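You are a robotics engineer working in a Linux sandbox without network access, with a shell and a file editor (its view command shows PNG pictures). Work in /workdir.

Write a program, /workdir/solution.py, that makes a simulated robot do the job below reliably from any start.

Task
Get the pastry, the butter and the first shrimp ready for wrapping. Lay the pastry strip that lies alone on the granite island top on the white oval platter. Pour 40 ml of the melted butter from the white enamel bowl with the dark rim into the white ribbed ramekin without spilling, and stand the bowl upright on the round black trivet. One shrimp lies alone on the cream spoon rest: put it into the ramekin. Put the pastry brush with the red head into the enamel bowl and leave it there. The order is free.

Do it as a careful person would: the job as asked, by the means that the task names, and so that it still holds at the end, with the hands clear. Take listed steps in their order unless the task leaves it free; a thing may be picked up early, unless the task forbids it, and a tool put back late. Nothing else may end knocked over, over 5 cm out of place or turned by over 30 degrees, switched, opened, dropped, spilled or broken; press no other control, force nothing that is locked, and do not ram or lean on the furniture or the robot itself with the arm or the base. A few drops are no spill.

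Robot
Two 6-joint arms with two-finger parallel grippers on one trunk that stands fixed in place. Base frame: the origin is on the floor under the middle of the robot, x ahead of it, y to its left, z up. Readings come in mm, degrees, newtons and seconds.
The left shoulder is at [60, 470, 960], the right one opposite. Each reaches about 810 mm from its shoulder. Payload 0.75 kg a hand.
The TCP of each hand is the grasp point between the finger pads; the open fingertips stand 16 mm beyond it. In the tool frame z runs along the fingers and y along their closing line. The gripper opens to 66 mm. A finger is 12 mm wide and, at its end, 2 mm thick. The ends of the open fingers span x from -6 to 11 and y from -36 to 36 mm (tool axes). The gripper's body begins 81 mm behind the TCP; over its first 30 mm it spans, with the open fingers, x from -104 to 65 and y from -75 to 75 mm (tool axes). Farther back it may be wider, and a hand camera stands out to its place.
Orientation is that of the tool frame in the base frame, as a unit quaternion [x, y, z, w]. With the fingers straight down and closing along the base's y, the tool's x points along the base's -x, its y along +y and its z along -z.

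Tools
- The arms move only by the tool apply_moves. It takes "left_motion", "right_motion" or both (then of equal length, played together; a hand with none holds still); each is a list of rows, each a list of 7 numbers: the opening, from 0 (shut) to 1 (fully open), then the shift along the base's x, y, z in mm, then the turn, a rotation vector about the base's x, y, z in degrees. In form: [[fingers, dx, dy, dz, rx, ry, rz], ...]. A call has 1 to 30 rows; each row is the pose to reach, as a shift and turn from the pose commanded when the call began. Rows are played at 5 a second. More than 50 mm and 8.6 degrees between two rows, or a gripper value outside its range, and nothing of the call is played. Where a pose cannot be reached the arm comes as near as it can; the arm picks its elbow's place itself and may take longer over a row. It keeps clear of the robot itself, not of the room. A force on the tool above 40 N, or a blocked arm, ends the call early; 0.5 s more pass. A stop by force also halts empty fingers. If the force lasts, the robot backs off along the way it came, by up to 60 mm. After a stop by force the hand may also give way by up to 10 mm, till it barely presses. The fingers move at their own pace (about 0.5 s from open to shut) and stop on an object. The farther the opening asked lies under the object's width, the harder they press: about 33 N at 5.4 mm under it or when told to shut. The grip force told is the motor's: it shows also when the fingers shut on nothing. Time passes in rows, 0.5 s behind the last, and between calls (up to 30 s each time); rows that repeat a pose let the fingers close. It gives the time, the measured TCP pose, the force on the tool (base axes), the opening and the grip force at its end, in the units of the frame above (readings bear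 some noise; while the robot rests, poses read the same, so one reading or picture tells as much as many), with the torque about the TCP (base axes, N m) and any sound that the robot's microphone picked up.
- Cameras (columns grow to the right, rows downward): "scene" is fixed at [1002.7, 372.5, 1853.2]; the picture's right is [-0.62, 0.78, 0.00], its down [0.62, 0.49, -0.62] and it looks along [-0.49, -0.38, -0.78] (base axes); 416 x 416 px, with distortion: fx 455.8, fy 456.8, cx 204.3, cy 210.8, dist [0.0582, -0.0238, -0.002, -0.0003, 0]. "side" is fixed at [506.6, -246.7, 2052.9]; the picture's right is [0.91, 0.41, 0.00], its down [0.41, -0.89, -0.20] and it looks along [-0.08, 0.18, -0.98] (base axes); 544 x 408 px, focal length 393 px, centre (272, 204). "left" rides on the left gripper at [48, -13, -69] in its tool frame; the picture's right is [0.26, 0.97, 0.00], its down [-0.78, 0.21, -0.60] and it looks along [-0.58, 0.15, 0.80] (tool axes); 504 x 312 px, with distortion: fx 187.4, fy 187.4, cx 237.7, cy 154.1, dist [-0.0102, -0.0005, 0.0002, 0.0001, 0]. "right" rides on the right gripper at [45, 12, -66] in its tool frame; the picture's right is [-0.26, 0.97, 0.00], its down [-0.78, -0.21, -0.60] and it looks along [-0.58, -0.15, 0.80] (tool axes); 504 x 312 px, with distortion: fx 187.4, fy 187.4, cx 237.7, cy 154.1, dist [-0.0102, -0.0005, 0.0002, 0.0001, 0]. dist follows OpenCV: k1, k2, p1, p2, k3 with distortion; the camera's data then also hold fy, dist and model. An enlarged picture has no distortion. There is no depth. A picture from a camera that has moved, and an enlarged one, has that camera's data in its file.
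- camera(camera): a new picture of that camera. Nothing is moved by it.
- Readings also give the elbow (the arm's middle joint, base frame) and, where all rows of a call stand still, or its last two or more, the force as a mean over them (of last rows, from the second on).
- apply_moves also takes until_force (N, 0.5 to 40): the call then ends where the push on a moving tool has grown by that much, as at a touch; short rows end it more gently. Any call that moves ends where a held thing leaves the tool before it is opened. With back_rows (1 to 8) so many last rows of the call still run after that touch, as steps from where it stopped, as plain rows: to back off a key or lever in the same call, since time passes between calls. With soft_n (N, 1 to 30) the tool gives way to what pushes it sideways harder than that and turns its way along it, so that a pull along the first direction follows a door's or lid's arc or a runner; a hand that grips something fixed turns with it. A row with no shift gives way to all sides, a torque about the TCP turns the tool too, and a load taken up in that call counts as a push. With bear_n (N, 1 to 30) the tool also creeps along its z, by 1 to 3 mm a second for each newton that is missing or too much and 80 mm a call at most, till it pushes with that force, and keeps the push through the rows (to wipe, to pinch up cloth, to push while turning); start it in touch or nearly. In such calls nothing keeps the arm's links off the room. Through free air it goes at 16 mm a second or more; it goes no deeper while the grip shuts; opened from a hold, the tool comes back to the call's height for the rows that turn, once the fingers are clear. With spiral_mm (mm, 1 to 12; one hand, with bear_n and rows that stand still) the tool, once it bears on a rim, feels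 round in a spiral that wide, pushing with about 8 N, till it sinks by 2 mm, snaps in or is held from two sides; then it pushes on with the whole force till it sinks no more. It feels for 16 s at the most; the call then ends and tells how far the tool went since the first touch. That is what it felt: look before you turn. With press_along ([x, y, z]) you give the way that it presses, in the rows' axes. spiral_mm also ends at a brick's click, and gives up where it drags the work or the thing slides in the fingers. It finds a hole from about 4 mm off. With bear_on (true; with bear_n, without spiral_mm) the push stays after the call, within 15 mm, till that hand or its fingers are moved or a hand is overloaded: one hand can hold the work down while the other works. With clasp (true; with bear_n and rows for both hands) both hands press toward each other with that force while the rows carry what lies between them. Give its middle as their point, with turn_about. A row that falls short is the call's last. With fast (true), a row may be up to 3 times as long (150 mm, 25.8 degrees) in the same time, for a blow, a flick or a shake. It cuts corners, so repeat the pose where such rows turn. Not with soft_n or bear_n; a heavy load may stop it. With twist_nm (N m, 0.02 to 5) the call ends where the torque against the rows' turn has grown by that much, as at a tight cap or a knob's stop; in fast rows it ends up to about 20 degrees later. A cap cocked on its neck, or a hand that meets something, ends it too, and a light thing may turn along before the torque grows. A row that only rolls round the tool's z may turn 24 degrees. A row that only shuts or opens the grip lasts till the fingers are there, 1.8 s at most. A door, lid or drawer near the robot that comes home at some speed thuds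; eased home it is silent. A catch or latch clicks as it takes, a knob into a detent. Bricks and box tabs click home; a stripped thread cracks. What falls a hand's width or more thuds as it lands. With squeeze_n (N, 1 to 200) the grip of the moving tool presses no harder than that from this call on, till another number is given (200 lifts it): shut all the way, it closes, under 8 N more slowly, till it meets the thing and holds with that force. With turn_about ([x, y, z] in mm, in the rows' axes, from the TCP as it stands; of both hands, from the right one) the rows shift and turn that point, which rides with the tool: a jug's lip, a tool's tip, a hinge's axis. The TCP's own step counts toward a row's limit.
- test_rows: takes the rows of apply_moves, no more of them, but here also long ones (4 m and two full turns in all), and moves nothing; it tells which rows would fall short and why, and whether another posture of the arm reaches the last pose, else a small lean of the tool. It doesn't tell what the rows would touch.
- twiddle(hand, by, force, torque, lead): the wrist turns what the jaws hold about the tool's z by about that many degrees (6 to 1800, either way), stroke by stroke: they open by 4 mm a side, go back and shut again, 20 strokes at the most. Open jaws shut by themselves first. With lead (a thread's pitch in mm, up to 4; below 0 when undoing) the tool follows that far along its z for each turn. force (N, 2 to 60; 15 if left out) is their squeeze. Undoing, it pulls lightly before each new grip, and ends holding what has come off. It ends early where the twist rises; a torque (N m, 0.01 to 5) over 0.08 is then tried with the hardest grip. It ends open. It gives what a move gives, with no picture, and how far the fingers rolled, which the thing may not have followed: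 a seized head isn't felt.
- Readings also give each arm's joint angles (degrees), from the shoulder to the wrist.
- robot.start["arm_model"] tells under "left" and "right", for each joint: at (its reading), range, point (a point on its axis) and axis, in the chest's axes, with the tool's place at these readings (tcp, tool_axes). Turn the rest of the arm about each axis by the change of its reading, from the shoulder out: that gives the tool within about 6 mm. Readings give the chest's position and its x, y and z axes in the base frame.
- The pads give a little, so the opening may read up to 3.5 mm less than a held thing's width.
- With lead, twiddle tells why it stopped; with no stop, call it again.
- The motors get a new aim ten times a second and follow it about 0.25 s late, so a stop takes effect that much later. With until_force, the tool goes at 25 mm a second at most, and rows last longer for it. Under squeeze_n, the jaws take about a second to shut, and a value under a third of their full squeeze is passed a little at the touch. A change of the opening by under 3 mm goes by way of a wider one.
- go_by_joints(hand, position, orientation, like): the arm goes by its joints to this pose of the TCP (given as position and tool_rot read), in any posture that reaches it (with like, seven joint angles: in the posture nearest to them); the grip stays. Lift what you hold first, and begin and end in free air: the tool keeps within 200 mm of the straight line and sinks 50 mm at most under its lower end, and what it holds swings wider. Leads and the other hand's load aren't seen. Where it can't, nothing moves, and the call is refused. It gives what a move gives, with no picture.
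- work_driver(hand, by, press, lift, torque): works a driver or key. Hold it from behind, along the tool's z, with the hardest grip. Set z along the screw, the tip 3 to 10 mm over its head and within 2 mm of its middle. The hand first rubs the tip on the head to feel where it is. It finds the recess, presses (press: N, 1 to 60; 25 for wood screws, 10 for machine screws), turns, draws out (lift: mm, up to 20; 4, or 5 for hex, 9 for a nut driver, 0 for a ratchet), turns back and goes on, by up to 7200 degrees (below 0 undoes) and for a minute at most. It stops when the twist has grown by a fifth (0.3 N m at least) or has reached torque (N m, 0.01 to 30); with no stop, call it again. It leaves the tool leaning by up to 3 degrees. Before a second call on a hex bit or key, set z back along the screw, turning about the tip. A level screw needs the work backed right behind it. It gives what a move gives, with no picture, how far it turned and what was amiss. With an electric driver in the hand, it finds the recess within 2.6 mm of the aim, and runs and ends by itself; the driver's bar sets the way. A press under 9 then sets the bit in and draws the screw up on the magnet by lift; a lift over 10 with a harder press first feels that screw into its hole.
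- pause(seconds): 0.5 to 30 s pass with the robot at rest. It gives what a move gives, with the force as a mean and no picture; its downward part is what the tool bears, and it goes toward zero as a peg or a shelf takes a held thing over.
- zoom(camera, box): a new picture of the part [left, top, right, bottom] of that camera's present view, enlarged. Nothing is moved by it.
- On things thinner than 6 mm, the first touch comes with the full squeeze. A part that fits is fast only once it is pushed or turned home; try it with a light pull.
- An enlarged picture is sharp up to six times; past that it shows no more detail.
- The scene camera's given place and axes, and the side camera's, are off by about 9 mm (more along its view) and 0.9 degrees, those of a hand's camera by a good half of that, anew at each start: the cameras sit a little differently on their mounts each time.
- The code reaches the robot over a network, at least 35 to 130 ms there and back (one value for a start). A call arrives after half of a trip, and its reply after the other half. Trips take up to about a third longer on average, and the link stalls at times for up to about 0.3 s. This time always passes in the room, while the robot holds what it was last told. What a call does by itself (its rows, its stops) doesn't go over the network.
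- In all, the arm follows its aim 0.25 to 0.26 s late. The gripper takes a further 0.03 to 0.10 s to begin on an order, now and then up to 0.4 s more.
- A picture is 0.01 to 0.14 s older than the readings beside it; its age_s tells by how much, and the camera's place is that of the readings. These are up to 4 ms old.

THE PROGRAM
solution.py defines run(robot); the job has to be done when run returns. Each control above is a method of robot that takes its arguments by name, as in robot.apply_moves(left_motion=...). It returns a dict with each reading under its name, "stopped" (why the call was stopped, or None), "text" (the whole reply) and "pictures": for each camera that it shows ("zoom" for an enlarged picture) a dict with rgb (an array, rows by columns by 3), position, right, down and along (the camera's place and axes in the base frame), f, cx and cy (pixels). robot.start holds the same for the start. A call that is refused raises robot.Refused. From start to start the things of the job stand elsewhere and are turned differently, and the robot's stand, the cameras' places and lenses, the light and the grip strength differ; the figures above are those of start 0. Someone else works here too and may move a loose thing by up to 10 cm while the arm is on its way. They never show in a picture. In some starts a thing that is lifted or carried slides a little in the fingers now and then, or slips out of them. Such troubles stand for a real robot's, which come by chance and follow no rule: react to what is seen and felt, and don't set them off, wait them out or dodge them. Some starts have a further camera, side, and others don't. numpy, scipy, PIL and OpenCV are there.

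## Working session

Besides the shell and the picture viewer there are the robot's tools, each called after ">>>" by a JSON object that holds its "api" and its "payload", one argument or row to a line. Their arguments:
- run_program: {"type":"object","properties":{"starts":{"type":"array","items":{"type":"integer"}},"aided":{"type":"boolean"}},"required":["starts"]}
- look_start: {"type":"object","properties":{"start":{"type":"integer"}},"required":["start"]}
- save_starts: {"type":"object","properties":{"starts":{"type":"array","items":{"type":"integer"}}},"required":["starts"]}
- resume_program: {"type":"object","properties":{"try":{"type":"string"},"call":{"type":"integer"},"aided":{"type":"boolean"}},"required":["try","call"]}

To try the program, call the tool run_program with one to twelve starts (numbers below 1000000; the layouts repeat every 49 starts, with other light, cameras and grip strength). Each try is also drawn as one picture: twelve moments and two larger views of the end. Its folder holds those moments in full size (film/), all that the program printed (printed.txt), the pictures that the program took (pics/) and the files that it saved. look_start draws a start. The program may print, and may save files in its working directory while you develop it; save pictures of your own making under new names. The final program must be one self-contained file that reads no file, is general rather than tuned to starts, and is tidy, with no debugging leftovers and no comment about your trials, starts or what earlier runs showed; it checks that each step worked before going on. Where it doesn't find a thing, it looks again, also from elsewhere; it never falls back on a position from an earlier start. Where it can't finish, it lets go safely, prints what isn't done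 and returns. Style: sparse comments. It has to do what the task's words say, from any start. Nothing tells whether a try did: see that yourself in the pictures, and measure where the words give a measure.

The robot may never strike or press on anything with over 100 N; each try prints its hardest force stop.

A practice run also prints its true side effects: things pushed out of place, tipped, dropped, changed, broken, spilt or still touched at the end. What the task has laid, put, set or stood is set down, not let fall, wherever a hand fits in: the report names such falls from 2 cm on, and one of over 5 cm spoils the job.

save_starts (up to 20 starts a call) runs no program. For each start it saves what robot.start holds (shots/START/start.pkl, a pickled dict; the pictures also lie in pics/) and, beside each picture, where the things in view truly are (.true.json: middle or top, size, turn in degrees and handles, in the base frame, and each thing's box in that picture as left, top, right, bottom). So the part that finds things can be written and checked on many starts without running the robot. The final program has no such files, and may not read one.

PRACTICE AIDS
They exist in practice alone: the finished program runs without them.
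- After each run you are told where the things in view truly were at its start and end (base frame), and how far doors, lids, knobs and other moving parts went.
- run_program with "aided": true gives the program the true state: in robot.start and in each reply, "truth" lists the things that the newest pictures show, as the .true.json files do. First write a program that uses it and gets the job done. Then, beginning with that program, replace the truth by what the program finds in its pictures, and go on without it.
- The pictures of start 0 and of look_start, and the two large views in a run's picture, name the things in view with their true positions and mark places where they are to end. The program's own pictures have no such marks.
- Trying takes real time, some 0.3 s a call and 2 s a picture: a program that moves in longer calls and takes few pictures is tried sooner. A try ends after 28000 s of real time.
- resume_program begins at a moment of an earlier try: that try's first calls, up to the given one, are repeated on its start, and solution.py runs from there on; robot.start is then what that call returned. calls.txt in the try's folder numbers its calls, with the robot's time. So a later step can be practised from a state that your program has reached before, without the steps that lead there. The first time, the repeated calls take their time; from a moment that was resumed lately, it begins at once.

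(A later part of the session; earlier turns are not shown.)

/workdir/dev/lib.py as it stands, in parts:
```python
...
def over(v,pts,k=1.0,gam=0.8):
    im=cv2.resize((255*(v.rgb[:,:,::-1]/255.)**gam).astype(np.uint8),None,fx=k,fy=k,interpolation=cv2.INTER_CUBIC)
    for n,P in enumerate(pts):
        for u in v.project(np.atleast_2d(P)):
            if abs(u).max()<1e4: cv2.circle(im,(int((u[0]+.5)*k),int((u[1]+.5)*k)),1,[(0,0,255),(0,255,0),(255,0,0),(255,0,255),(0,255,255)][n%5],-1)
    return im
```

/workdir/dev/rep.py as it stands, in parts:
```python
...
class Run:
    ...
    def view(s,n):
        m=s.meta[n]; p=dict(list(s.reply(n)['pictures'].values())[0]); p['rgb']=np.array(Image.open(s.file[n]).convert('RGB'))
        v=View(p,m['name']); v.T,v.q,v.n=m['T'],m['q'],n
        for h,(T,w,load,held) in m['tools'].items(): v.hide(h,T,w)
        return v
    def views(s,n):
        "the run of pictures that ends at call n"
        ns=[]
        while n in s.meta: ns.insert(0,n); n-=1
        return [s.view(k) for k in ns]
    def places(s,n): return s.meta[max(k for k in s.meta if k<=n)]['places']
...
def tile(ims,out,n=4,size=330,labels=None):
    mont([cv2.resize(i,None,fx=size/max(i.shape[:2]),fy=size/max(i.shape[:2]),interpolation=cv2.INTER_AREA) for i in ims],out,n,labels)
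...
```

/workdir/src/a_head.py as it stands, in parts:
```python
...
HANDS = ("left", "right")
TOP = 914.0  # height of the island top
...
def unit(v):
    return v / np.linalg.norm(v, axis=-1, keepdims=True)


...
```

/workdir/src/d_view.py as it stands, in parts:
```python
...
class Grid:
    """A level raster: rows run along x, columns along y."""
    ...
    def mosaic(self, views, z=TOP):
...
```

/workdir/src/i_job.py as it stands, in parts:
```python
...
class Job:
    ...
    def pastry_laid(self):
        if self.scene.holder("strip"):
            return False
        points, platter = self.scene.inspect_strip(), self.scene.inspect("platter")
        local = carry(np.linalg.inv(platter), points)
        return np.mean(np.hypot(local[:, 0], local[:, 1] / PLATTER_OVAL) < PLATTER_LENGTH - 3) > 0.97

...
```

```bash
cd /workdir/dev && awk '{ n=substr($0,2,4)+0; if (n>=60 && n<=130) print }' ../runs/013_start1/dev.txt | cut -c1-230 | grep -v "stays(" | head -24; cat > a15.py <<'EOF'
exec(open('/workdir/dev/rep.py').read())
r=Run(sys.argv[1]); ims=[];lab=[]
for n in sorted(r.meta):
    if int(sys.argv[2])<=n<=int(sys.argv[3]): v=r.view(n); ims.append(over(v,[])); lab.append(f'{n} {v.name}')
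tile(ims[:int(sys.argv[4]) if len(sys.argv)>4 else 15],'/tmp/a.png',5,330,lab)
EOF
python3 a15.py 013_start1 92 127 20
```

```text
[ 60  77.4]  inspect(platter) -> <[515.5 246.9 914. ] x89 z0/0> (0.95, 1.00) TRUE [510.0, 250.0, 928.0] -90.0 0 
[ 60  77.4]  pastry_laid() -> False  
[ 60  77.4]  > lay_pastry()
[ 60  77.4]    > take(strip Plan(-4.2 left <[399.9 111.  935. ] x168 z180/-12> | <[471.7  95.2 918. ] x-12 z0/0>) 12.00)
[ 61  79.7]      set_fingers(left 48) -> None <[ 497.7  296.4 1069.7] x-152 z164/-69> w48.0 q[-14.  15.  70. -18.  87. -44.] e[-0.1  0.  -1.2 -0.1  0.4 -0.3] F[-6.8, 0.7, 0.7] 
[ 63  86.3]      point_camera(Plan(-1.3 right <[ 336.2  -63.6 1174.2] x157 z143/80> | None)) -> None  
[ 76  96.3]      approach(left <[399.9 111.  935. ] x168 z180/-12>) -> None err [-1.1  0.  -0.1] <[399.2 110.6 959.9] x167 z177/-47> w48.0 q[-44.  26.  72.  -5.  80. -34.] e[-0.2 -2.2 -0.4  0.1  0.1 -0. ] F[16.8, -15.1, 2.4] 
[ 87 107.8]      lower(left 923.00) -> 930.45 <[399.1 110.8 930.5] x167 z179/128> w47.8 q[-44.  30.  72.  -4.  81. -34.] e[-0.2 -1.3  0.  -0.  -0.2 -0.2] F[9.7, -7.9, 6.0] 
[ 88 112.0]      set_fingers(left 0 12) -> None <[397.3 109.4 930.4] x167 z179/129> w1.0 q[-45.  30.  72.  -4.  81. -34.] e[ 0.1 -1.2 -0.1 -0.  -0.1 -0. ] F[7.0, -7.4, 4.0] 
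[ 88 112.0]    < take -> left  
[106 139.3]    lower(left 940.00) -> 940.84 <[516.7 320.9 940.8] x89 z180/-10> w0.0 q[-16.  26.  76.  -4.  79.  73.] e[ 0.2 -1.4 -0.2 -0.1 -0.  -0. ] F[1.8, -0.7, 1.8] 
[107 140.7]    set_fingers(left 40) -> None <[516.7 321.1 941. ] x89 z180/-10> w40.1 q[-16.  26.  76.  -4.  79.  73.] e[ 0.2 -1.4 -0.2 -0.1 -0.  -0. ] F[1.6, -1.9, -0.6] 
[118 149.9]  point_camera(Plan(-0.1 left <[ 489.6  257.6 1106.9] x77 z164/-3> | None)) -> None  
[122 149.9]  inspect_strip() -> pts5471@[510.8 314.9 925. ]  
[124 153.3]  point_camera(Plan(-0.1 left <[ 487.7  246.3 1073.4] x77 z164/-3> | None)) -> None  
[128 153.3]  inspect(platter) -> <[515.7 247.9 914. ] x90 z0/0> (0.74, 1.00) TRUE [510.0, 252.0, 928.0] -89.0 0 
[128 153.3]  pastry_laid() -> False  
[128 153.3]  > lay_pastry()
[128 153.3]    > take(strip Plan(-3.4 left <[578.5 396.5 935.9] x52 z174/-128> | <[531.8 337.6 918. ] x-128 z0/0>) 12.00)
[129 156.2]      set_fingers(left 48) -> None <[ 486.8  246.3 1074. ] x77 z164/-3> w48.0 q[-28.  15.  70.   3.  83.  73.] e[-0.3 -2.4  0.7 -0.1 -0.6 -0.4] F[12.7, -5.9, 3.9] 
```

View /tmp/a.png

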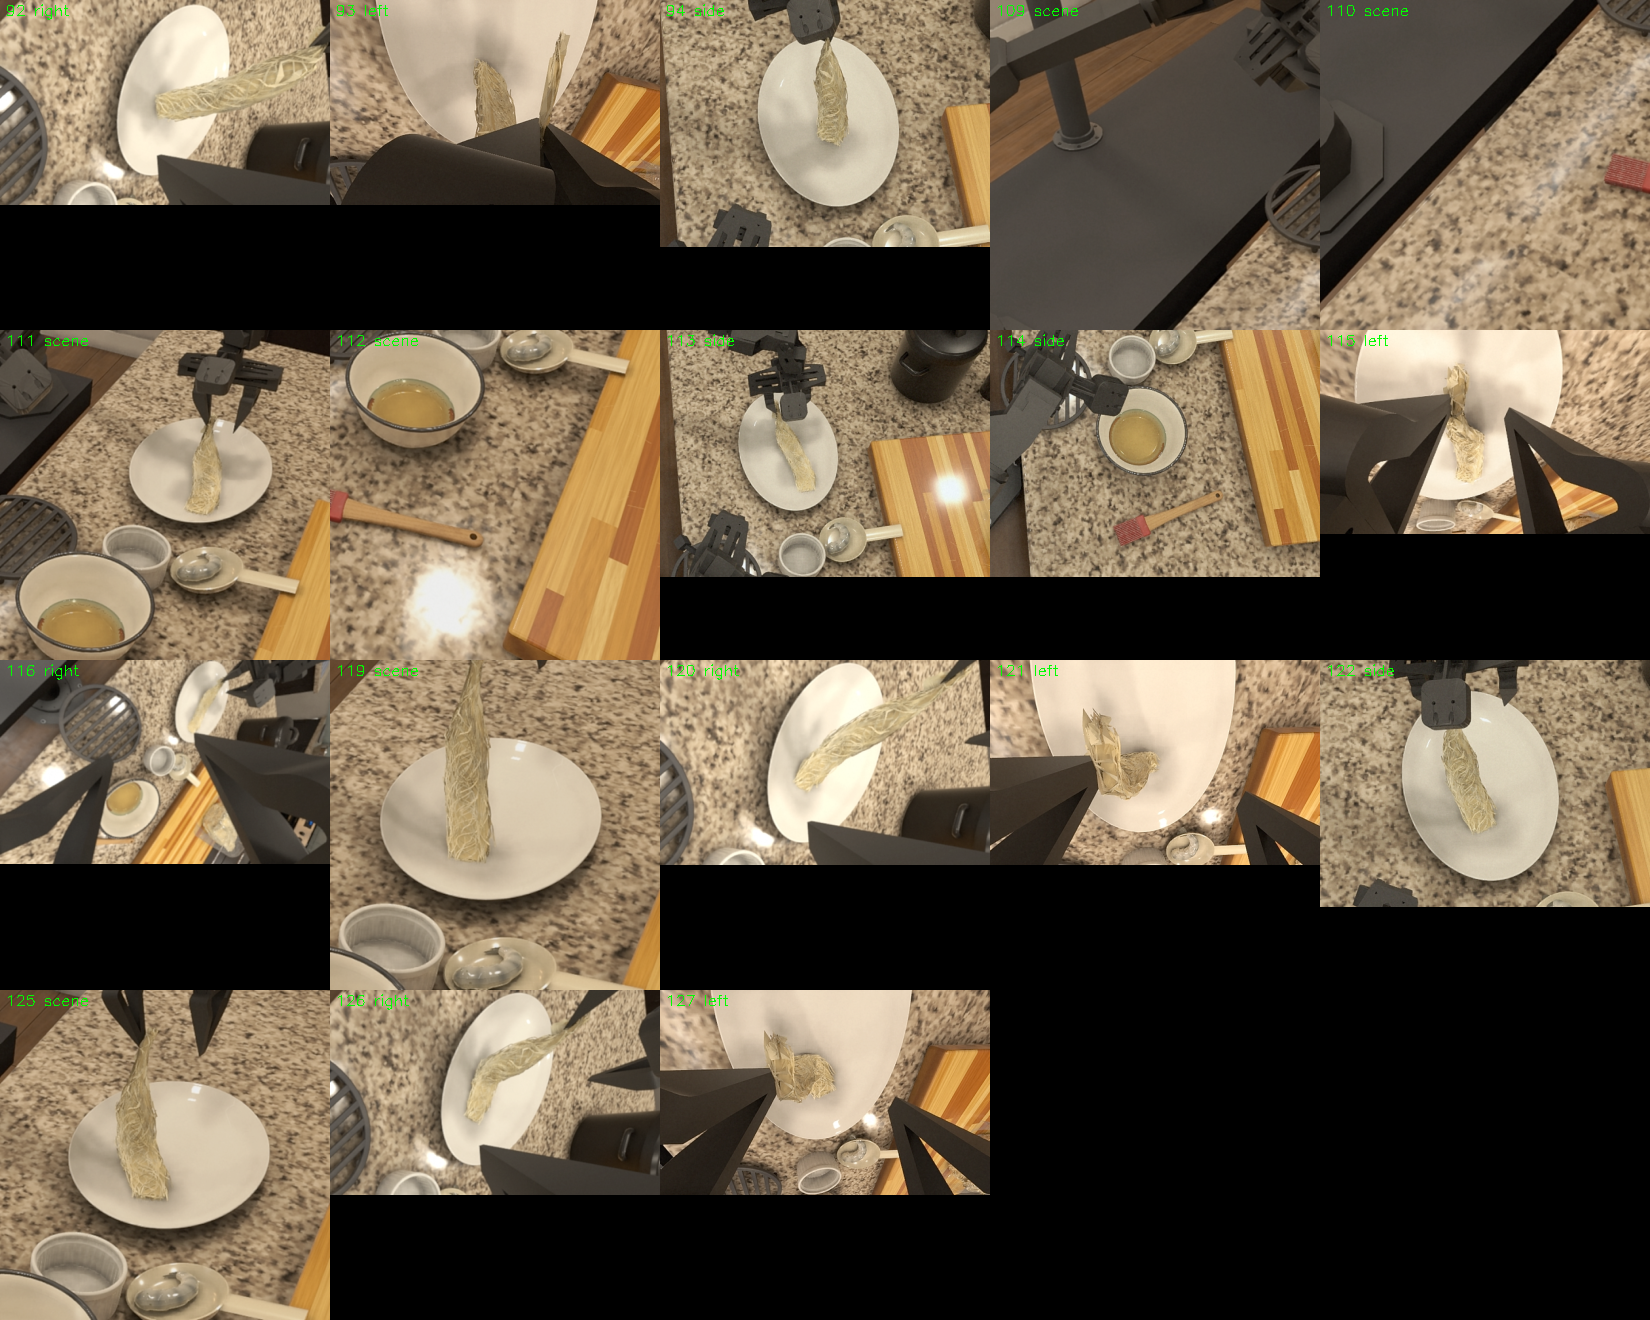

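```bash
cd /workdir/dev && cat > a16.py <<'EOF'
exec(open('/workdir/dev/rep.py').read())
import re
ims=[];lab=[]
for name in sys.argv[1:]:
    r=Run(name); txt=open(r.dir+'/dev.txt').read()
    g=re.findall(r'set_fingers\(\w+ [\d.]+ \d+\) -> None <\[ *[-\d.]+ +[-\d.]+ +([\d.]+) *\] x\S+ z(\d+)\S+ w([\d.]+)',txt)[:1]
    ms=list(re.finditer(r'\[ *(\d+) [^\]]*\] +inspect_strip',txt))[1:3]
    print(name,g,re.findall(r'pastry_laid\(\) -> (\w)',txt),re.findall(r'set_fingers\(\w+ 40\)',txt).__len__())
    for m in ms[:2]:
        n=int(m.group(1)); P=r.places(n).get('platter')
        V=[v for v in r.views(n) if v.name in HANDS]; v=max(V,key=lambda v:unit(v.eye-P[:3,3])[2])
        im=Grid(P[:2,3]-[130,190],P[:2,3]+[130,190],1).mosaic([v],TOP+10)[0][:,:,::-1]; ims.append(im.copy()); lab.append(f'{name[4:]} {n}')
        if 'pastry_laid() -> True' in txt[m.end():].split('pastry_laid')[0]+'pastry_laid'+txt[m.end():].split('pastry_laid')[1][:12]: break
tile(ims,'/tmp/a.png',5,330,lab)
EOF
python3 a16.py 013_start{0,2,3,5,6,10,11,17,20,24,38}
```

```text
013_start0 [('932.6', '168', '0.0')] ['F', 'T'] 1
013_start2 [('931.6', '180', '0.0')] ['F', 'F', 'F', 'T'] 2
013_start3 [('932.2', '171', '1.9')] ['F', 'T'] 1
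013_start5 [('933.8', '180', '0.2')] ['F', 'T'] 1
013_start6 [('929.9', '159', '1.6')] ['F', 'T'] 1
013_start10 [('929.6', '168', '0.0')] ['F', 'T'] 1
013_start11 [('930.5', '156', '2.0')] ['F', 'T'] 1
013_start17 [('931.9', '180', '0.3')] ['F', 'T'] 1
013_start20 [('929.7', '169', '1.4')] ['F', 'T'] 1
013_start24 [('932.1', '179', '0.0')] ['F', 'T'] 1
013_start38 [('934.5', '171', '0.0')] ['F', 'T'] 1
```

View /tmp/a.png

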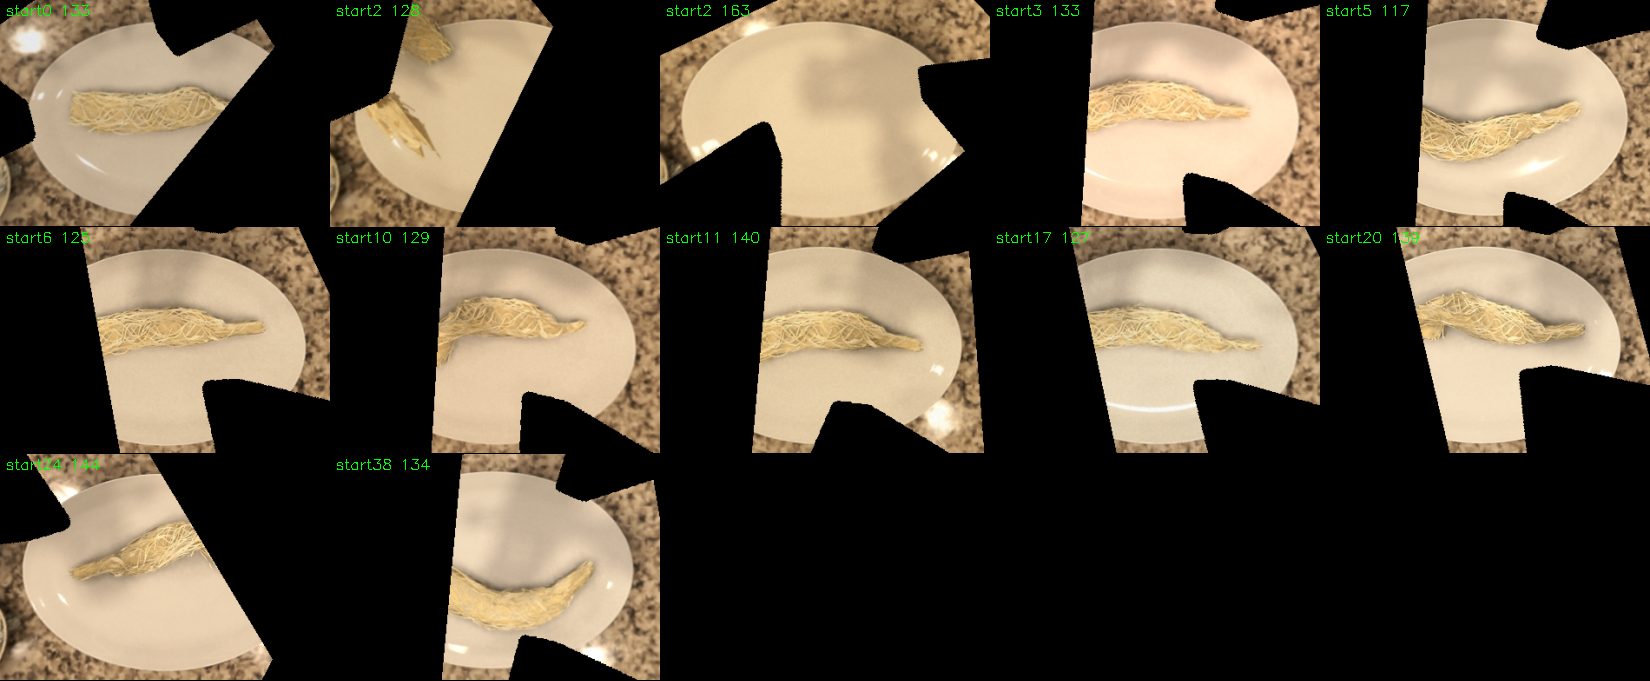

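```bash
cd /workdir && f(){ awk -v a=$2 -v b=$3 '{ n=substr($0,2,4)+0; if (n>=a && n<=b) print }' runs/013_start$1/dev.txt | cut -c1-250 | grep -v "True (\|point_camera"; echo; }; f 3 485 516; f 38 510 562; f 10 350 480 | head -24; f 11 372 392; f 24 168 190
```

```text
[497 580.6]      approach(right <[ 611.9 -374.3  935.5] x56 z168/56>) -> None err [ 0.2 -1.1  2.8] <[ 612.6 -375.4  963.2] x56 z166/46> w43.9 q[  6.  35.  57.  11.  79. 131.] e[-0.  -0.1 -1.   0.2  0.3  0.1] F[-8.9, -0.8, 0.7] 
[509 593.0]      lower(right 923.48) -> 929.75 <[ 612.9 -375.2  929.8] x55 z169/57> w43.9 q[  6.  39.  56.  11.  79. 131.] e[-0.  -1.6 -0.5  0.1  0.1  0. ] F[-0.9, 0.6, -0.9] 
[510 594.4]      set_fingers(right 0 200) -> None <[ 613.2 -375.3  929.9] x55 z169/57> w16.3 q[  6.  39.  56.  11.  79. 131.] e[-0.  -1.5 -0.5  0.1  0.1  0. ] F[1.1, 1.3, 0.2] 
[510 594.4]    < take -> right  
[515 596.8]    regard(right) -> None (<[ 581.3 -411.8  975.4] x-130 z12/145>, (0.53, 0.71)) now <[ 581.3 -411.8  975.4] x-130 z12/145> held <[-49.9  -6.2  -0. ] x-175 z163/-28> TRUE [579.0, -421.0, 976.0] -125.0 6 
[515 596.8]    > put(right Plan(-inf None None | None) 34 0)
[515 596.8]      FAILED in put there is no room or reach to put the brush down
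[515 596.8]  > recover()

[516 610.4]      approach(right <[ 666.5 -449.2  936.7] x114 z135/-66>) -> None err [0.6 0.3 2.4] <[ 667.6 -448.8  963.5] x112 z134/-63> w43.9 q[ 15.  48.  44. -46.  80.  84.] e[ 0.1 -0.4  0.1 -0.4  0.1  0.3] F[6.2, 2.2, 5.6] 
[532 626.8]      lower(right 924.68) -> 931.54 <[ 667.1 -449.2  931.5] x115 z135/-67> w43.9 q[ 15.  52.  43. -46.  80.  84.] e[-0.  -1.8  0.7 -0.1 -0.4  0.3] F[-4.6, -0.1, -1.7] 
[533 628.1]      set_fingers(right 0 200) -> None <[ 667.2 -448.7  931.4] x115 z135/-67> w16.1 q[ 15.  52.  44. -46.  80.  84.] e[-0.  -1.8  0.6 -0.1 -0.2  0.3] F[7.0, 2.8, 0.9] 
[533 628.1]    < take -> right  
[537 630.3]    regard(right) -> None (<[ 650.1 -409.6  976.4] x115 z8/148>, (0.60, 0.74)) now <[ 650.1 -409.6  976.4] x115 z8/148> held <[ 34.8  -0.1 -24.4] x-2 z141/180> TRUE [650.0, -412.0, 972.0] 116.0 4 
[537 630.3]    > put(right Plan(-inf None None | None) 34 0)
[537 630.3]      FAILED in put there is no room or reach to put the brush down
[537 630.3]  > recover()
[554 643.3]  brush_in() -> False  
[554 643.3]  > put_brush()
[556 643.3]    regard(right) -> None (<[ 648.5 -411.3  988.2] x115 z6/131>, (0.70, 0.77)) now <[ 648.5 -411.3  988.2] x115 z6/131> held <[ 37.5  -1.2 -20.8] x-2 z140/174> TRUE [649.0, -412.0, 989.0] 115.0 5 
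[556 643.3]    > put(right Plan(-7.1 right <[ 385.2  -62.  1026.9] x-104 z106/92> | <[384.5 -92.4 996.6] x-90 z34/-90>) 34 0)

[353 397.0]      lower(right 955.89) -> 962.28 <[ 581.9 -183.8  962.3] x-141 z148/40> w5.1 q[ 29.  29.  73.   4.  46. -16.] e[ 0.3 -1.7 -0.1 -0.1  0.1  0.1] F[2.5, 0.6, 2.2] 
[354 398.4]      set_fingers(right 30) -> None <[ 580.6 -184.2  960.9] x-141 z148/40> w30.0 q[ 29.  29.  73.   4.  46. -16.] e[ 0.3 -1.7 -0.3  0.1 -0.1  0.3] F[12.5, 6.7, 2.4] 
[361 406.5]    inspect(ramekin) -> <[ 555.5 -150.8  914. ] x0 z0/0> (0.74, 1.00) TRUE [554.0, -151.0, 937.0] -92.0 0 
[367 411.0]    inspect(rest) -> <[641.1 -20.  914. ] x-1 z0/0> (0.90, 1.00)  
[373 415.0]    inspect(shrimp) -> <[636.4 -16.9 932.8] x3 z17/178> (0.75, 1.00) TRUE [634.0, -17.0, 932.0]   
[373 415.0]    > take(shrimp Plan(-2.6 right <[625.3 -31.1 941.7] x-145 z123/19> | <[636.4 -16.9 932.8] x3 z17/178>))
[374 419.1]      set_fingers(right 30) -> None <[ 554.5  -61.2 1056.4] x8 z140/36> w30.0 q[  43.   33.   51.  -10.   55. -150.] e[-0.1  0.  -1.5  0.2  0.4 -0.1] F[-10.6, -9.4, -2.4] 
[387 433.2]      stays(shrimp views:sc,ri,le,si) -> False (0.60, 0.97) shift 12.3 
[387 433.2]      FAILED in approach the shrimp has moved
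[387 433.2]  > recover()
[404 451.4]  shrimp_in() -> False  
[404 451.4]  > put_shrimp()
[408 458.1]    inspect(ramekin) -> <[ 555.6 -151.1  914. ] x0 z0/0> (0.70, 1.00) TRUE [554.0, -151.0, 937.0] -92.0 0 
[413 462.8]    inspect(rest) -> <[641.5 -20.3 914. ] x-4 z0/0> (0.94, 1.00)  
[423 462.8]    search(shrimp views:sc,sc,sc,sc,si,si,si,si,le,ri) -> ((<[589.9 145.6 927. ] x-2 z180/-1>, 0.50), (<[635.3 -16.4 932.4] x10 z17/176>, 0.48), (<[645.1 -20.8 921. ] x-6 z0/0>, 0.48), (<[592.5 141.7 927. ] x76 z0/0>, 0.46))  
[432 474.8]    inspect(shrimp) -> <[639.6 -25.  933.9] x1 z17/176> (0.58, 1.00) TRUE [634.0, -17.0, 932.0]   
[432 474.8]    plan_room_for_shrimp((Plan(-4.7 left <[639.6   4.8 947.8] x96 z128/-42> | <[639.6 -25.  933.9] x1 z17/176>), Plan(-5.1 left <[638.2   3.2 947.4] x93 z127/-33> | <[639.6 -25.  933.9] x1 z17/176>), Plan(-5.2 left <[639.2   8.1 944.6] x-9
[432 474.8]    > take(shrimp Plan(-3.6 right <[637.9 -33.6 946.1] x-129 z128/29> | <[640.9 -22.9 934.2] x-16 z17/176>))
[433 495.6]      set_fingers(right 30) -> None <[ 567.8  -89.6 1051.7] x83 z139/54> w30.0 q[ 35.  33.  53.  11.  56. 133.] e[ 0.1 -0.8 -0.2  0.   0.   0.2] F[-1.4, -0.6, 1.1] 
[439 504.9]      stays(shrimp views:sc,le,si) -> False (0.84, 1.00) shift 5.7 
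[439 504.9]      FAILED in approach the shrimp has moved
[439 504.9]  > recover()
[455 521.1]  shrimp_in() -> False  
[455 521.1]  > put_shrimp()
[373 397.3]    inspect(shrimp) -> <[636.6 -62.3 933.1] x4 z17/179> (0.86, 1.00) TRUE [634.0, -67.0, 932.0]   
[373 397.3]    > take(shrimp Plan(-2.4 right <[632.9 -74.5 945.4] x-130 z133/29> | <[636.6 -62.3 933.1] x4 z17/179>))
[374 400.7]      set_fingers(right 30) -> None <[ 560.7 -112.3 1060. ] x65 z146/41> w29.9 q[ 34.  31.  51.   5.  65. 153.] e[ 0.2 -0.5 -0.1 -0.1 -0.1  0.5] F[-9.8, -6.3, -1.2] 
[381 412.6]      stays(platter views:sc,ri,le,si) -> False (0.47, 0.53) shift 5.4 
[381 412.6]      FAILED in approach the platter has moved
[381 412.6]  > recover()

[168 179.6]      set_fingers(right 44) -> None <[ 495.4 -252.1 1064. ] x137 z164/56> w43.9 q[24. 16. 69.  6. 81. 65.] e[ 0.  -0.4 -0.1 -0.  -0.2 -0.1] F[-6.1, -1.7, 0.2] 
[176 193.4]      stays(brush views:sc,ri,le,si) -> False (0.82, 0.91) shift 5.4 
[176 193.4]      FAILED in approach the brush has moved
[176 193.4]  > recover()
```

```bash
cd /workdir; wc -l src/*.py dev/*.py; cat src/a_head.py src/b_kin.py src/c_room.py
```

```text
    89 src/a_head.py
    52 src/b_kin.py
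   132 src/c_room.py
   235 src/d_view.py
   256 src/e_sight.py
   287 src/f_rig.py
   286 src/g_plan.py
   177 src/h_scene.py
   291 src/i_job.py
     6 dev/a1.py
    10 dev/a10.py
     7 dev/a11.py
     6 dev/a12.py
    29 dev/a13.py
    23 dev/a14.py
     5 dev/a15.py
    14 dev/a16.py
    11 dev/a2.py
    30 dev/a3.py
    14 dev/a4.py
    30 dev/a5.py
    10 dev/a6.py
    16 dev/a7.py
    24 dev/a8.py
    20 dev/a9.py
    38 dev/base.py
    18 dev/carve.py
    17 dev/carve2.py
    44 dev/common.py
    63 dev/dry.py
    17 dev/ds.py
    81 dev/e1.py
    38 dev/e2.py
   235 dev/e3.py
     5 dev/ed.py
    30 dev/fake.py
    14 dev/jumps.py
    32 dev/lib.py
    93 dev/log.py
    31 dev/p1.py
    20 dev/p2.py
    24 dev/p3.py
    28 dev/p4.py
    12 dev/p5.py
    18 dev/p6.py
     9 dev/p7.py
    18 dev/p8.py
    49 dev/rep.py
    10 dev/t1.py
     9 dev/t10.py
     9 dev/t11.py
     5 dev/t12.py
    13 dev/t13.py
    21 dev/t14.py
    14 dev/t15.py
    21 dev/t16.py
    32 dev/t17.py
    12 dev/t18.py
    22 dev/t19.py
    48 dev/t2.py
    24 dev/t20.py
    15 dev/t21.py
     6 dev/t22.py
    17 dev/t23.py
    39 dev/t3.py
    20 dev/t4.py
    12 dev/t5.py
    24 dev/t6.py
    12 dev/t7.py
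    22 dev/t8.py
    34 dev/t9.py
    10 dev/truthworld.py
    58 dev/v0.py
     6 dev/v1.py
     8 dev/v10.py
    12 dev/v2.py
     9 dev/v3.py
    13 dev/v4.py
     6 dev/v5.py
    15 dev/v6.py
    12 dev/v7.py
     2 dev/v8.py
    13 dev/v9.py
    75 dev/x1.py
    58 dev/x2.py
    62 dev/x3.py
    17 dev/x4.py
  3811 total
"""Lays the pastry on the platter, pours the butter, puts shrimp and brush in their places.

Units are mm and degrees, in the base frame. Poses are 4 x 4 matrices.
"""
import collections
import contextlib
import copy
import itertools

import cv2
import numpy as np
from scipy.optimize import least_squares
from scipy.spatial import cKDTree
from scipy.spatial.transform import Rotation

HANDS = ("left", "right")
TOP = 914.0  # height of the island top
MIDDLE = np.array([500.0, -70.0, TOP])  # of the part of it that the arms reach
UP = np.array([0.0, 0.0, 1.0])


class Failed(Exception):
    """A step that cannot be completed."""


def unit(v):
    return v / np.linalg.norm(v, axis=-1, keepdims=True)


def heading(angle):
    a = np.radians(angle)
    return np.stack([np.cos(a), np.sin(a), 0 * a], -1)


def bearing(v):
    return np.degrees(np.arctan2(v[..., 1], v[..., 0]))


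def wrap(angle):
    return (angle + 180) % 360 - 180


def spin(axis, angle):
    """Rotation matrices about a base axis, for any array of angles."""
    a = np.radians(np.asarray(angle, float))
    i, j = (axis + 1) % 3, (axis + 2) % 3
    R = np.zeros(a.shape + (3, 3))
    R[..., axis, axis] = 1
    R[..., i, i] = R[..., j, j] = np.cos(a)
    R[..., j, i], R[..., i, j] = np.sin(a), -np.sin(a)
    return R


def turn(vector):
    return Rotation.from_rotvec(vector, degrees=True).as_matrix()


def turn_between(R0, R1):
    return Rotation.from_matrix(R1 @ np.swapaxes(R0, -1, -2)).as_rotvec(degrees=True)


def pose(p, R=np.eye(3)):
    p = np.asarray(p, float)
    T = np.zeros(np.broadcast_shapes(p.shape[:-1], R.shape[:-2]) + (4, 4))
    T[..., :3, :3], T[..., :3, 3], T[..., 3, 3] = R, p, 1
    return T


def nudge(x):
    return pose(x[:3], turn(x[3:]))


def shifted(T, v):
    return pose(v) @ T


def carry(T, points):
    return points @ np.swapaxes(T[..., :3, :3], -1, -2) + T[..., None, :3, 3]


def blend(T0, T1, steps):
    s = np.asarray(steps, float)[:, None]
    return pose(T0[:3, 3] + s * (T1[:3, 3] - T0[:3, 3]),
                turn(s * turn_between(T0[:3, :3], T1[:3, :3])) @ T0[:3, :3])


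def attitude(azimuth, lean, roll=0.0):
    """Fingers leaning from straight down toward the azimuth, then rolled about themselves."""
    return spin(2, azimuth) @ spin(1, 180 - np.asarray(lean, float)) @ spin(2, roll)


# ---------------------------------------------------------------- kinematics

SHOULDER = {"left": np.array([60.0, 470, 960]), "right": np.array([60.0, -470, 960])}
MIRROR = {"left": np.array([-1, 1, 1, -1, 1, -1]), "right": np.ones(6)}
UPPER, FORE, WRIST, CRANK = 305.85, 300.0, 200.0, 11.23
JOINT_LOW = np.array([-170, -100, 19, -165, 12, -168])
JOINT_HIGH = np.array([170, 68.5, 170, 165, 123, 168])


def skeleton(hand, q):
    """Elbow, wrist and tool pose at the joint angles q."""
    q = np.asarray(q, float)
    base = spin(2, q[..., 0])
    fore = base @ spin(1, q[..., 1] + q[..., 2])
    R = fore @ spin(2, q[..., 3]) @ spin(1, q[..., 4]) @ spin(2, q[..., 5])
    elbow = SHOULDER[hand] + UPPER * (base @ spin(1, q[..., 1] + CRANK))[..., 2]
    wrist = elbow + FORE * fore[..., 2]
    return elbow, wrist, pose(wrist + WRIST * R[..., 2], R)


def forward(hand, q):
    return skeleton(hand, q)[2]


def inverse(hand, T):
    """Elbow-up joint angles; a pose out of reach gives a straight elbow."""
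    w = T[..., :3, 3] - WRIST * T[..., :3, 2] - SHOULDER[hand]
    span = np.linalg.norm(w, axis=-1)
    bend = np.arccos(np.clip((span ** 2 - UPPER ** 2 - FORE ** 2) / (2 * UPPER * FORE), -1, 1))
    tilt = np.arccos(w[..., 2] / span) - np.arctan2(FORE * np.sin(bend), UPPER + FORE * np.cos(bend))
    q = [bearing(w), np.degrees(tilt) - CRANK, np.degrees(bend) + CRANK]
    M = np.swapaxes(spin(2, q[0]) @ spin(1, q[1] + q[2]), -1, -2) @ T[..., :3, :3]
    q += [np.degrees(np.arctan2(M[..., 1, 2], M[..., 0, 2])),
          np.degrees(np.arccos(np.clip(M[..., 2, 2], -1, 1))),
          np.degrees(np.arctan2(M[..., 2, 1], -M[..., 2, 0]))]
    return np.stack(q, -1)


def joint_room(q):
    return np.minimum(q - JOINT_LOW, JOINT_HIGH - q).min(-1)


def raised(hand, q, height):
    """The joint angles after the shoulder alone has lifted the hand by about that much."""
    reach = np.linalg.norm((forward(hand, q)[..., :3, 3] - SHOULDER[hand])[..., :2], axis=-1)
    return q - np.degrees(height / reach)[..., None] * [0, 1, 0, 0, 0, 0]


def above(hand, T, height):
    return forward(hand, raised(hand, inverse(hand, T), height))


# ---------------------------------------------------------------- shapes and clearances

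class Turned:
    """A solid of revolution, given by its (radius, height) outline; squash narrows it along y."""

    def __init__(self, outline, squash=1.0):
        self.outline, self.squash = np.array(outline, float), squash
        image = np.ones((720, 560), np.uint8)
        cv2.fillPoly(image, [np.round(2 * self.outline + [0, 200]).astype(np.int32)], 0)
        outside, inside = (cv2.distanceTransform(i, cv2.DIST_L2, 5) for i in (image, 1 - image))
        self.table = (outside - inside) / 2

    def distance(self, p):
        r = np.hypot(p[..., 0], p[..., 1] / self.squash)
        rows, columns = np.clip(2 * p[..., 2] + 200.5, 0, 719), np.minimum(2 * r + 0.5, 559)
        return self.table[rows.astype(int), columns.astype(int)] * self.squash ** 0.3

    def skin(self):
        return np.concatenate([ring(r, z, 24) for r, z in self.outline if r]) * [1, self.squash, 1]


class Block:
    def __init__(self, low, high):
        self.low, self.high = np.array(low, np.float32), np.array(high, np.float32)

    def distance(self, p):
        out = np.maximum(self.low - p, p - self.high)
        return np.linalg.norm(np.maximum(out, 0), axis=-1) + np.minimum(out.max(-1), 0)

    def skin(self):
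        return np.array(list(itertools.product(*zip(self.low, self.high))), float)


class Solid:
    """A thing's parts; seat is their frame within the thing's frame."""

    def __init__(self, *parts, seat=np.eye(4)):
        self.parts, self.seat = parts, seat
        self.skins = [carry(seat, part.skin()) for part in parts]
        self.skin = np.concatenate(self.skins)

    def distance(self, points, T):
        T = (T @ self.seat).astype(np.float32)
        local = (points.astype(np.float32) - T[:3, 3]) @ T[:3, :3]
        return np.min([part.distance(local) for part in self.parts], 0)


def ring(radius, z, count=72):
    return radius * heading(np.arange(count) * 360 / count) + [0, 0, z]


BOWL_RIM, BOWL_HEIGHT, BOWL_FLARE = 79.0, 76.0, 13.0
RAMEKIN_RADIUS, RAMEKIN_HEIGHT, RAMEKIN_BORE, RAMEKIN_FLOOR = 45.0, 46.5, 39.0, 8.5
PLATTER_LENGTH, PLATTER_OVAL, PLATTER_HEIGHT, PLATTER_FLOOR = 150.0, 0.69, 28.0, 6.0
TRIVET_RADIUS, TRIVET_HEIGHT = 90.0, 18.0
DISH_RADIUS, DISH_DEPTH, DISH_SEAT = 47.0, 12.5, pose([0, 0, 24], spin(1, -16.6))
BRUSH_LENGTH, BRUSH_HEIGHT = 103.0, 11.0
BOARD_HEIGHT = 38.0

SHAPES = {
    "bowl": Solid(Turned([(0, 0), (40, 0), (51, 11), (60, 24), (68.5, 41), (73, 61), (81, 73), (81, 78), (76, 78),
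                          (70, 61), (65, 41), (57, 25), (48, 13), (38, 4), (0, 4)])),
    "ramekin": Solid(Turned([(0, 0), (45, 0), (45, 46.5), (40, 46.5), (39, 8.5), (0, 8.5)])),
    "platter": Solid(Turned([(0, 0), (105, 0), (150, 24), (150, 28), (146, 28), (103, 6), (0, 6)], PLATTER_OVAL)),
    "trivet": Solid(Turned([(0, 0), (90, 0), (90, 18), (0, 18)])),
    "rest": Solid(Turned([(0, -16), (29, -16), (47.5, -2), (47.5, 0.5), (44.5, 0.5), (28, -12.5), (0, -12.5)]),
                  Block((45, -14, -6), (115, 14, 2)), seat=DISH_SEAT),
    "shrimp": Solid(Block((-29, -22, -7), (8, -3, 7)), Block((2, -8, -7), (21, 33, 7))),
    "brush": Solid(Block((-103, -10, 0), (45, 10, 11)), Block((45, -18, 0), (103, 18, 11))),
    "board": Solid(Block((0, 0, 0), (400, 620, BOARD_HEIGHT))),
}


def finger_points(width):
    """Points along the edges of each of the two fingers, in the tool frame."""
    z = np.r_[16:-44:-3.5, -48:-72:-6]
    low, high, thick = (np.interp(-z, [-16, 20, 55], v) for v in ([-4, -14, -27], [9, 18, 29], [2, 16, 31]))
    middle = (low + high) / 2
    edges = [(low, 0), (middle, 0), (high, 0), (low, thick), (middle, thick), (high, thick)]
    return [np.concatenate([np.c_[x, side * (width / 2 + t + 0 * z), z] for x, t in edges]) for side in (-1, 1)]


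def body_balls(hand):
    """Balls (x, y, z, radius) that fill the gripper's body and its two camera mounts."""
    y = np.linspace(-69, 69, 13)
    rail = [np.c_[np.interp(abs(y), [15, 69], x), y, 0 * y + z, 0 * y + 8]
            for z, ends in ((-77, ([-16, -14], [0, 0], [15, 12])), (-89, ([-31, -16], [28, 14])),
                            (-98, ([-32, -14], [20, 12]))) for x in ends]
    side = 12.5 if hand == "right" else -12.5
    others = [(52, side, -81, 15), (38, side, -87, 8), (-97, -9, -114, 22), (-97, 9, -114, 22), (-76, -9, -122, 20),
              (-76, 9, -122, 20), (-50, 0, -124, 18)] + [(-3, 0, z, 34) for z in range(-120, -201, -20)]
    return np.concatenate(rail + [others])


BODY = {hand: body_balls(hand) for hand in HANDS}


def link_points(start, end, count):
    return start[..., None, :] + np.linspace(0, 1, count)[:, None] * (end - start)[..., None, :]


def arm_balls(hand, T):
    """Centres and radii of balls that fill the forearm and the gripper's body."""
    elbow, wrist, _ = skeleton(hand, inverse(hand, T))
    return (np.concatenate([carry(T, BODY[hand][:, :3]), link_points(wrist, elbow, 12)], -2),
            np.r_[BODY[hand][:, 3], [32] * 12])


def clearance(points, places, radii=0.0):
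    """The least distance of each set of points or balls from the placed things."""
    least = np.full(points.shape[:-2], 60.0)
    for name, T in places.items():
        least = np.minimum(least, (SHAPES[name].distance(points, T) - radii).min(-1))
    return least


def without(places, *names):
    return {name: place for name, place in places.items() if name not in names}


def only(places, *names):
    return {name: place for name, place in places.items() if name in names}


def ground(points, places):
    """The height of the surface on which a thing would lie at each of the points."""
    height, flat = np.full(points.shape[:-1], TOP), points[..., None, :] * [1, 1, 0]
    for z in TOP + np.arange(0.5, BOARD_HEIGHT):
        height[clearance(flat + z * UP, only(places, "platter", "trivet", "board")) < 0] = z + 0.5
    return height
```

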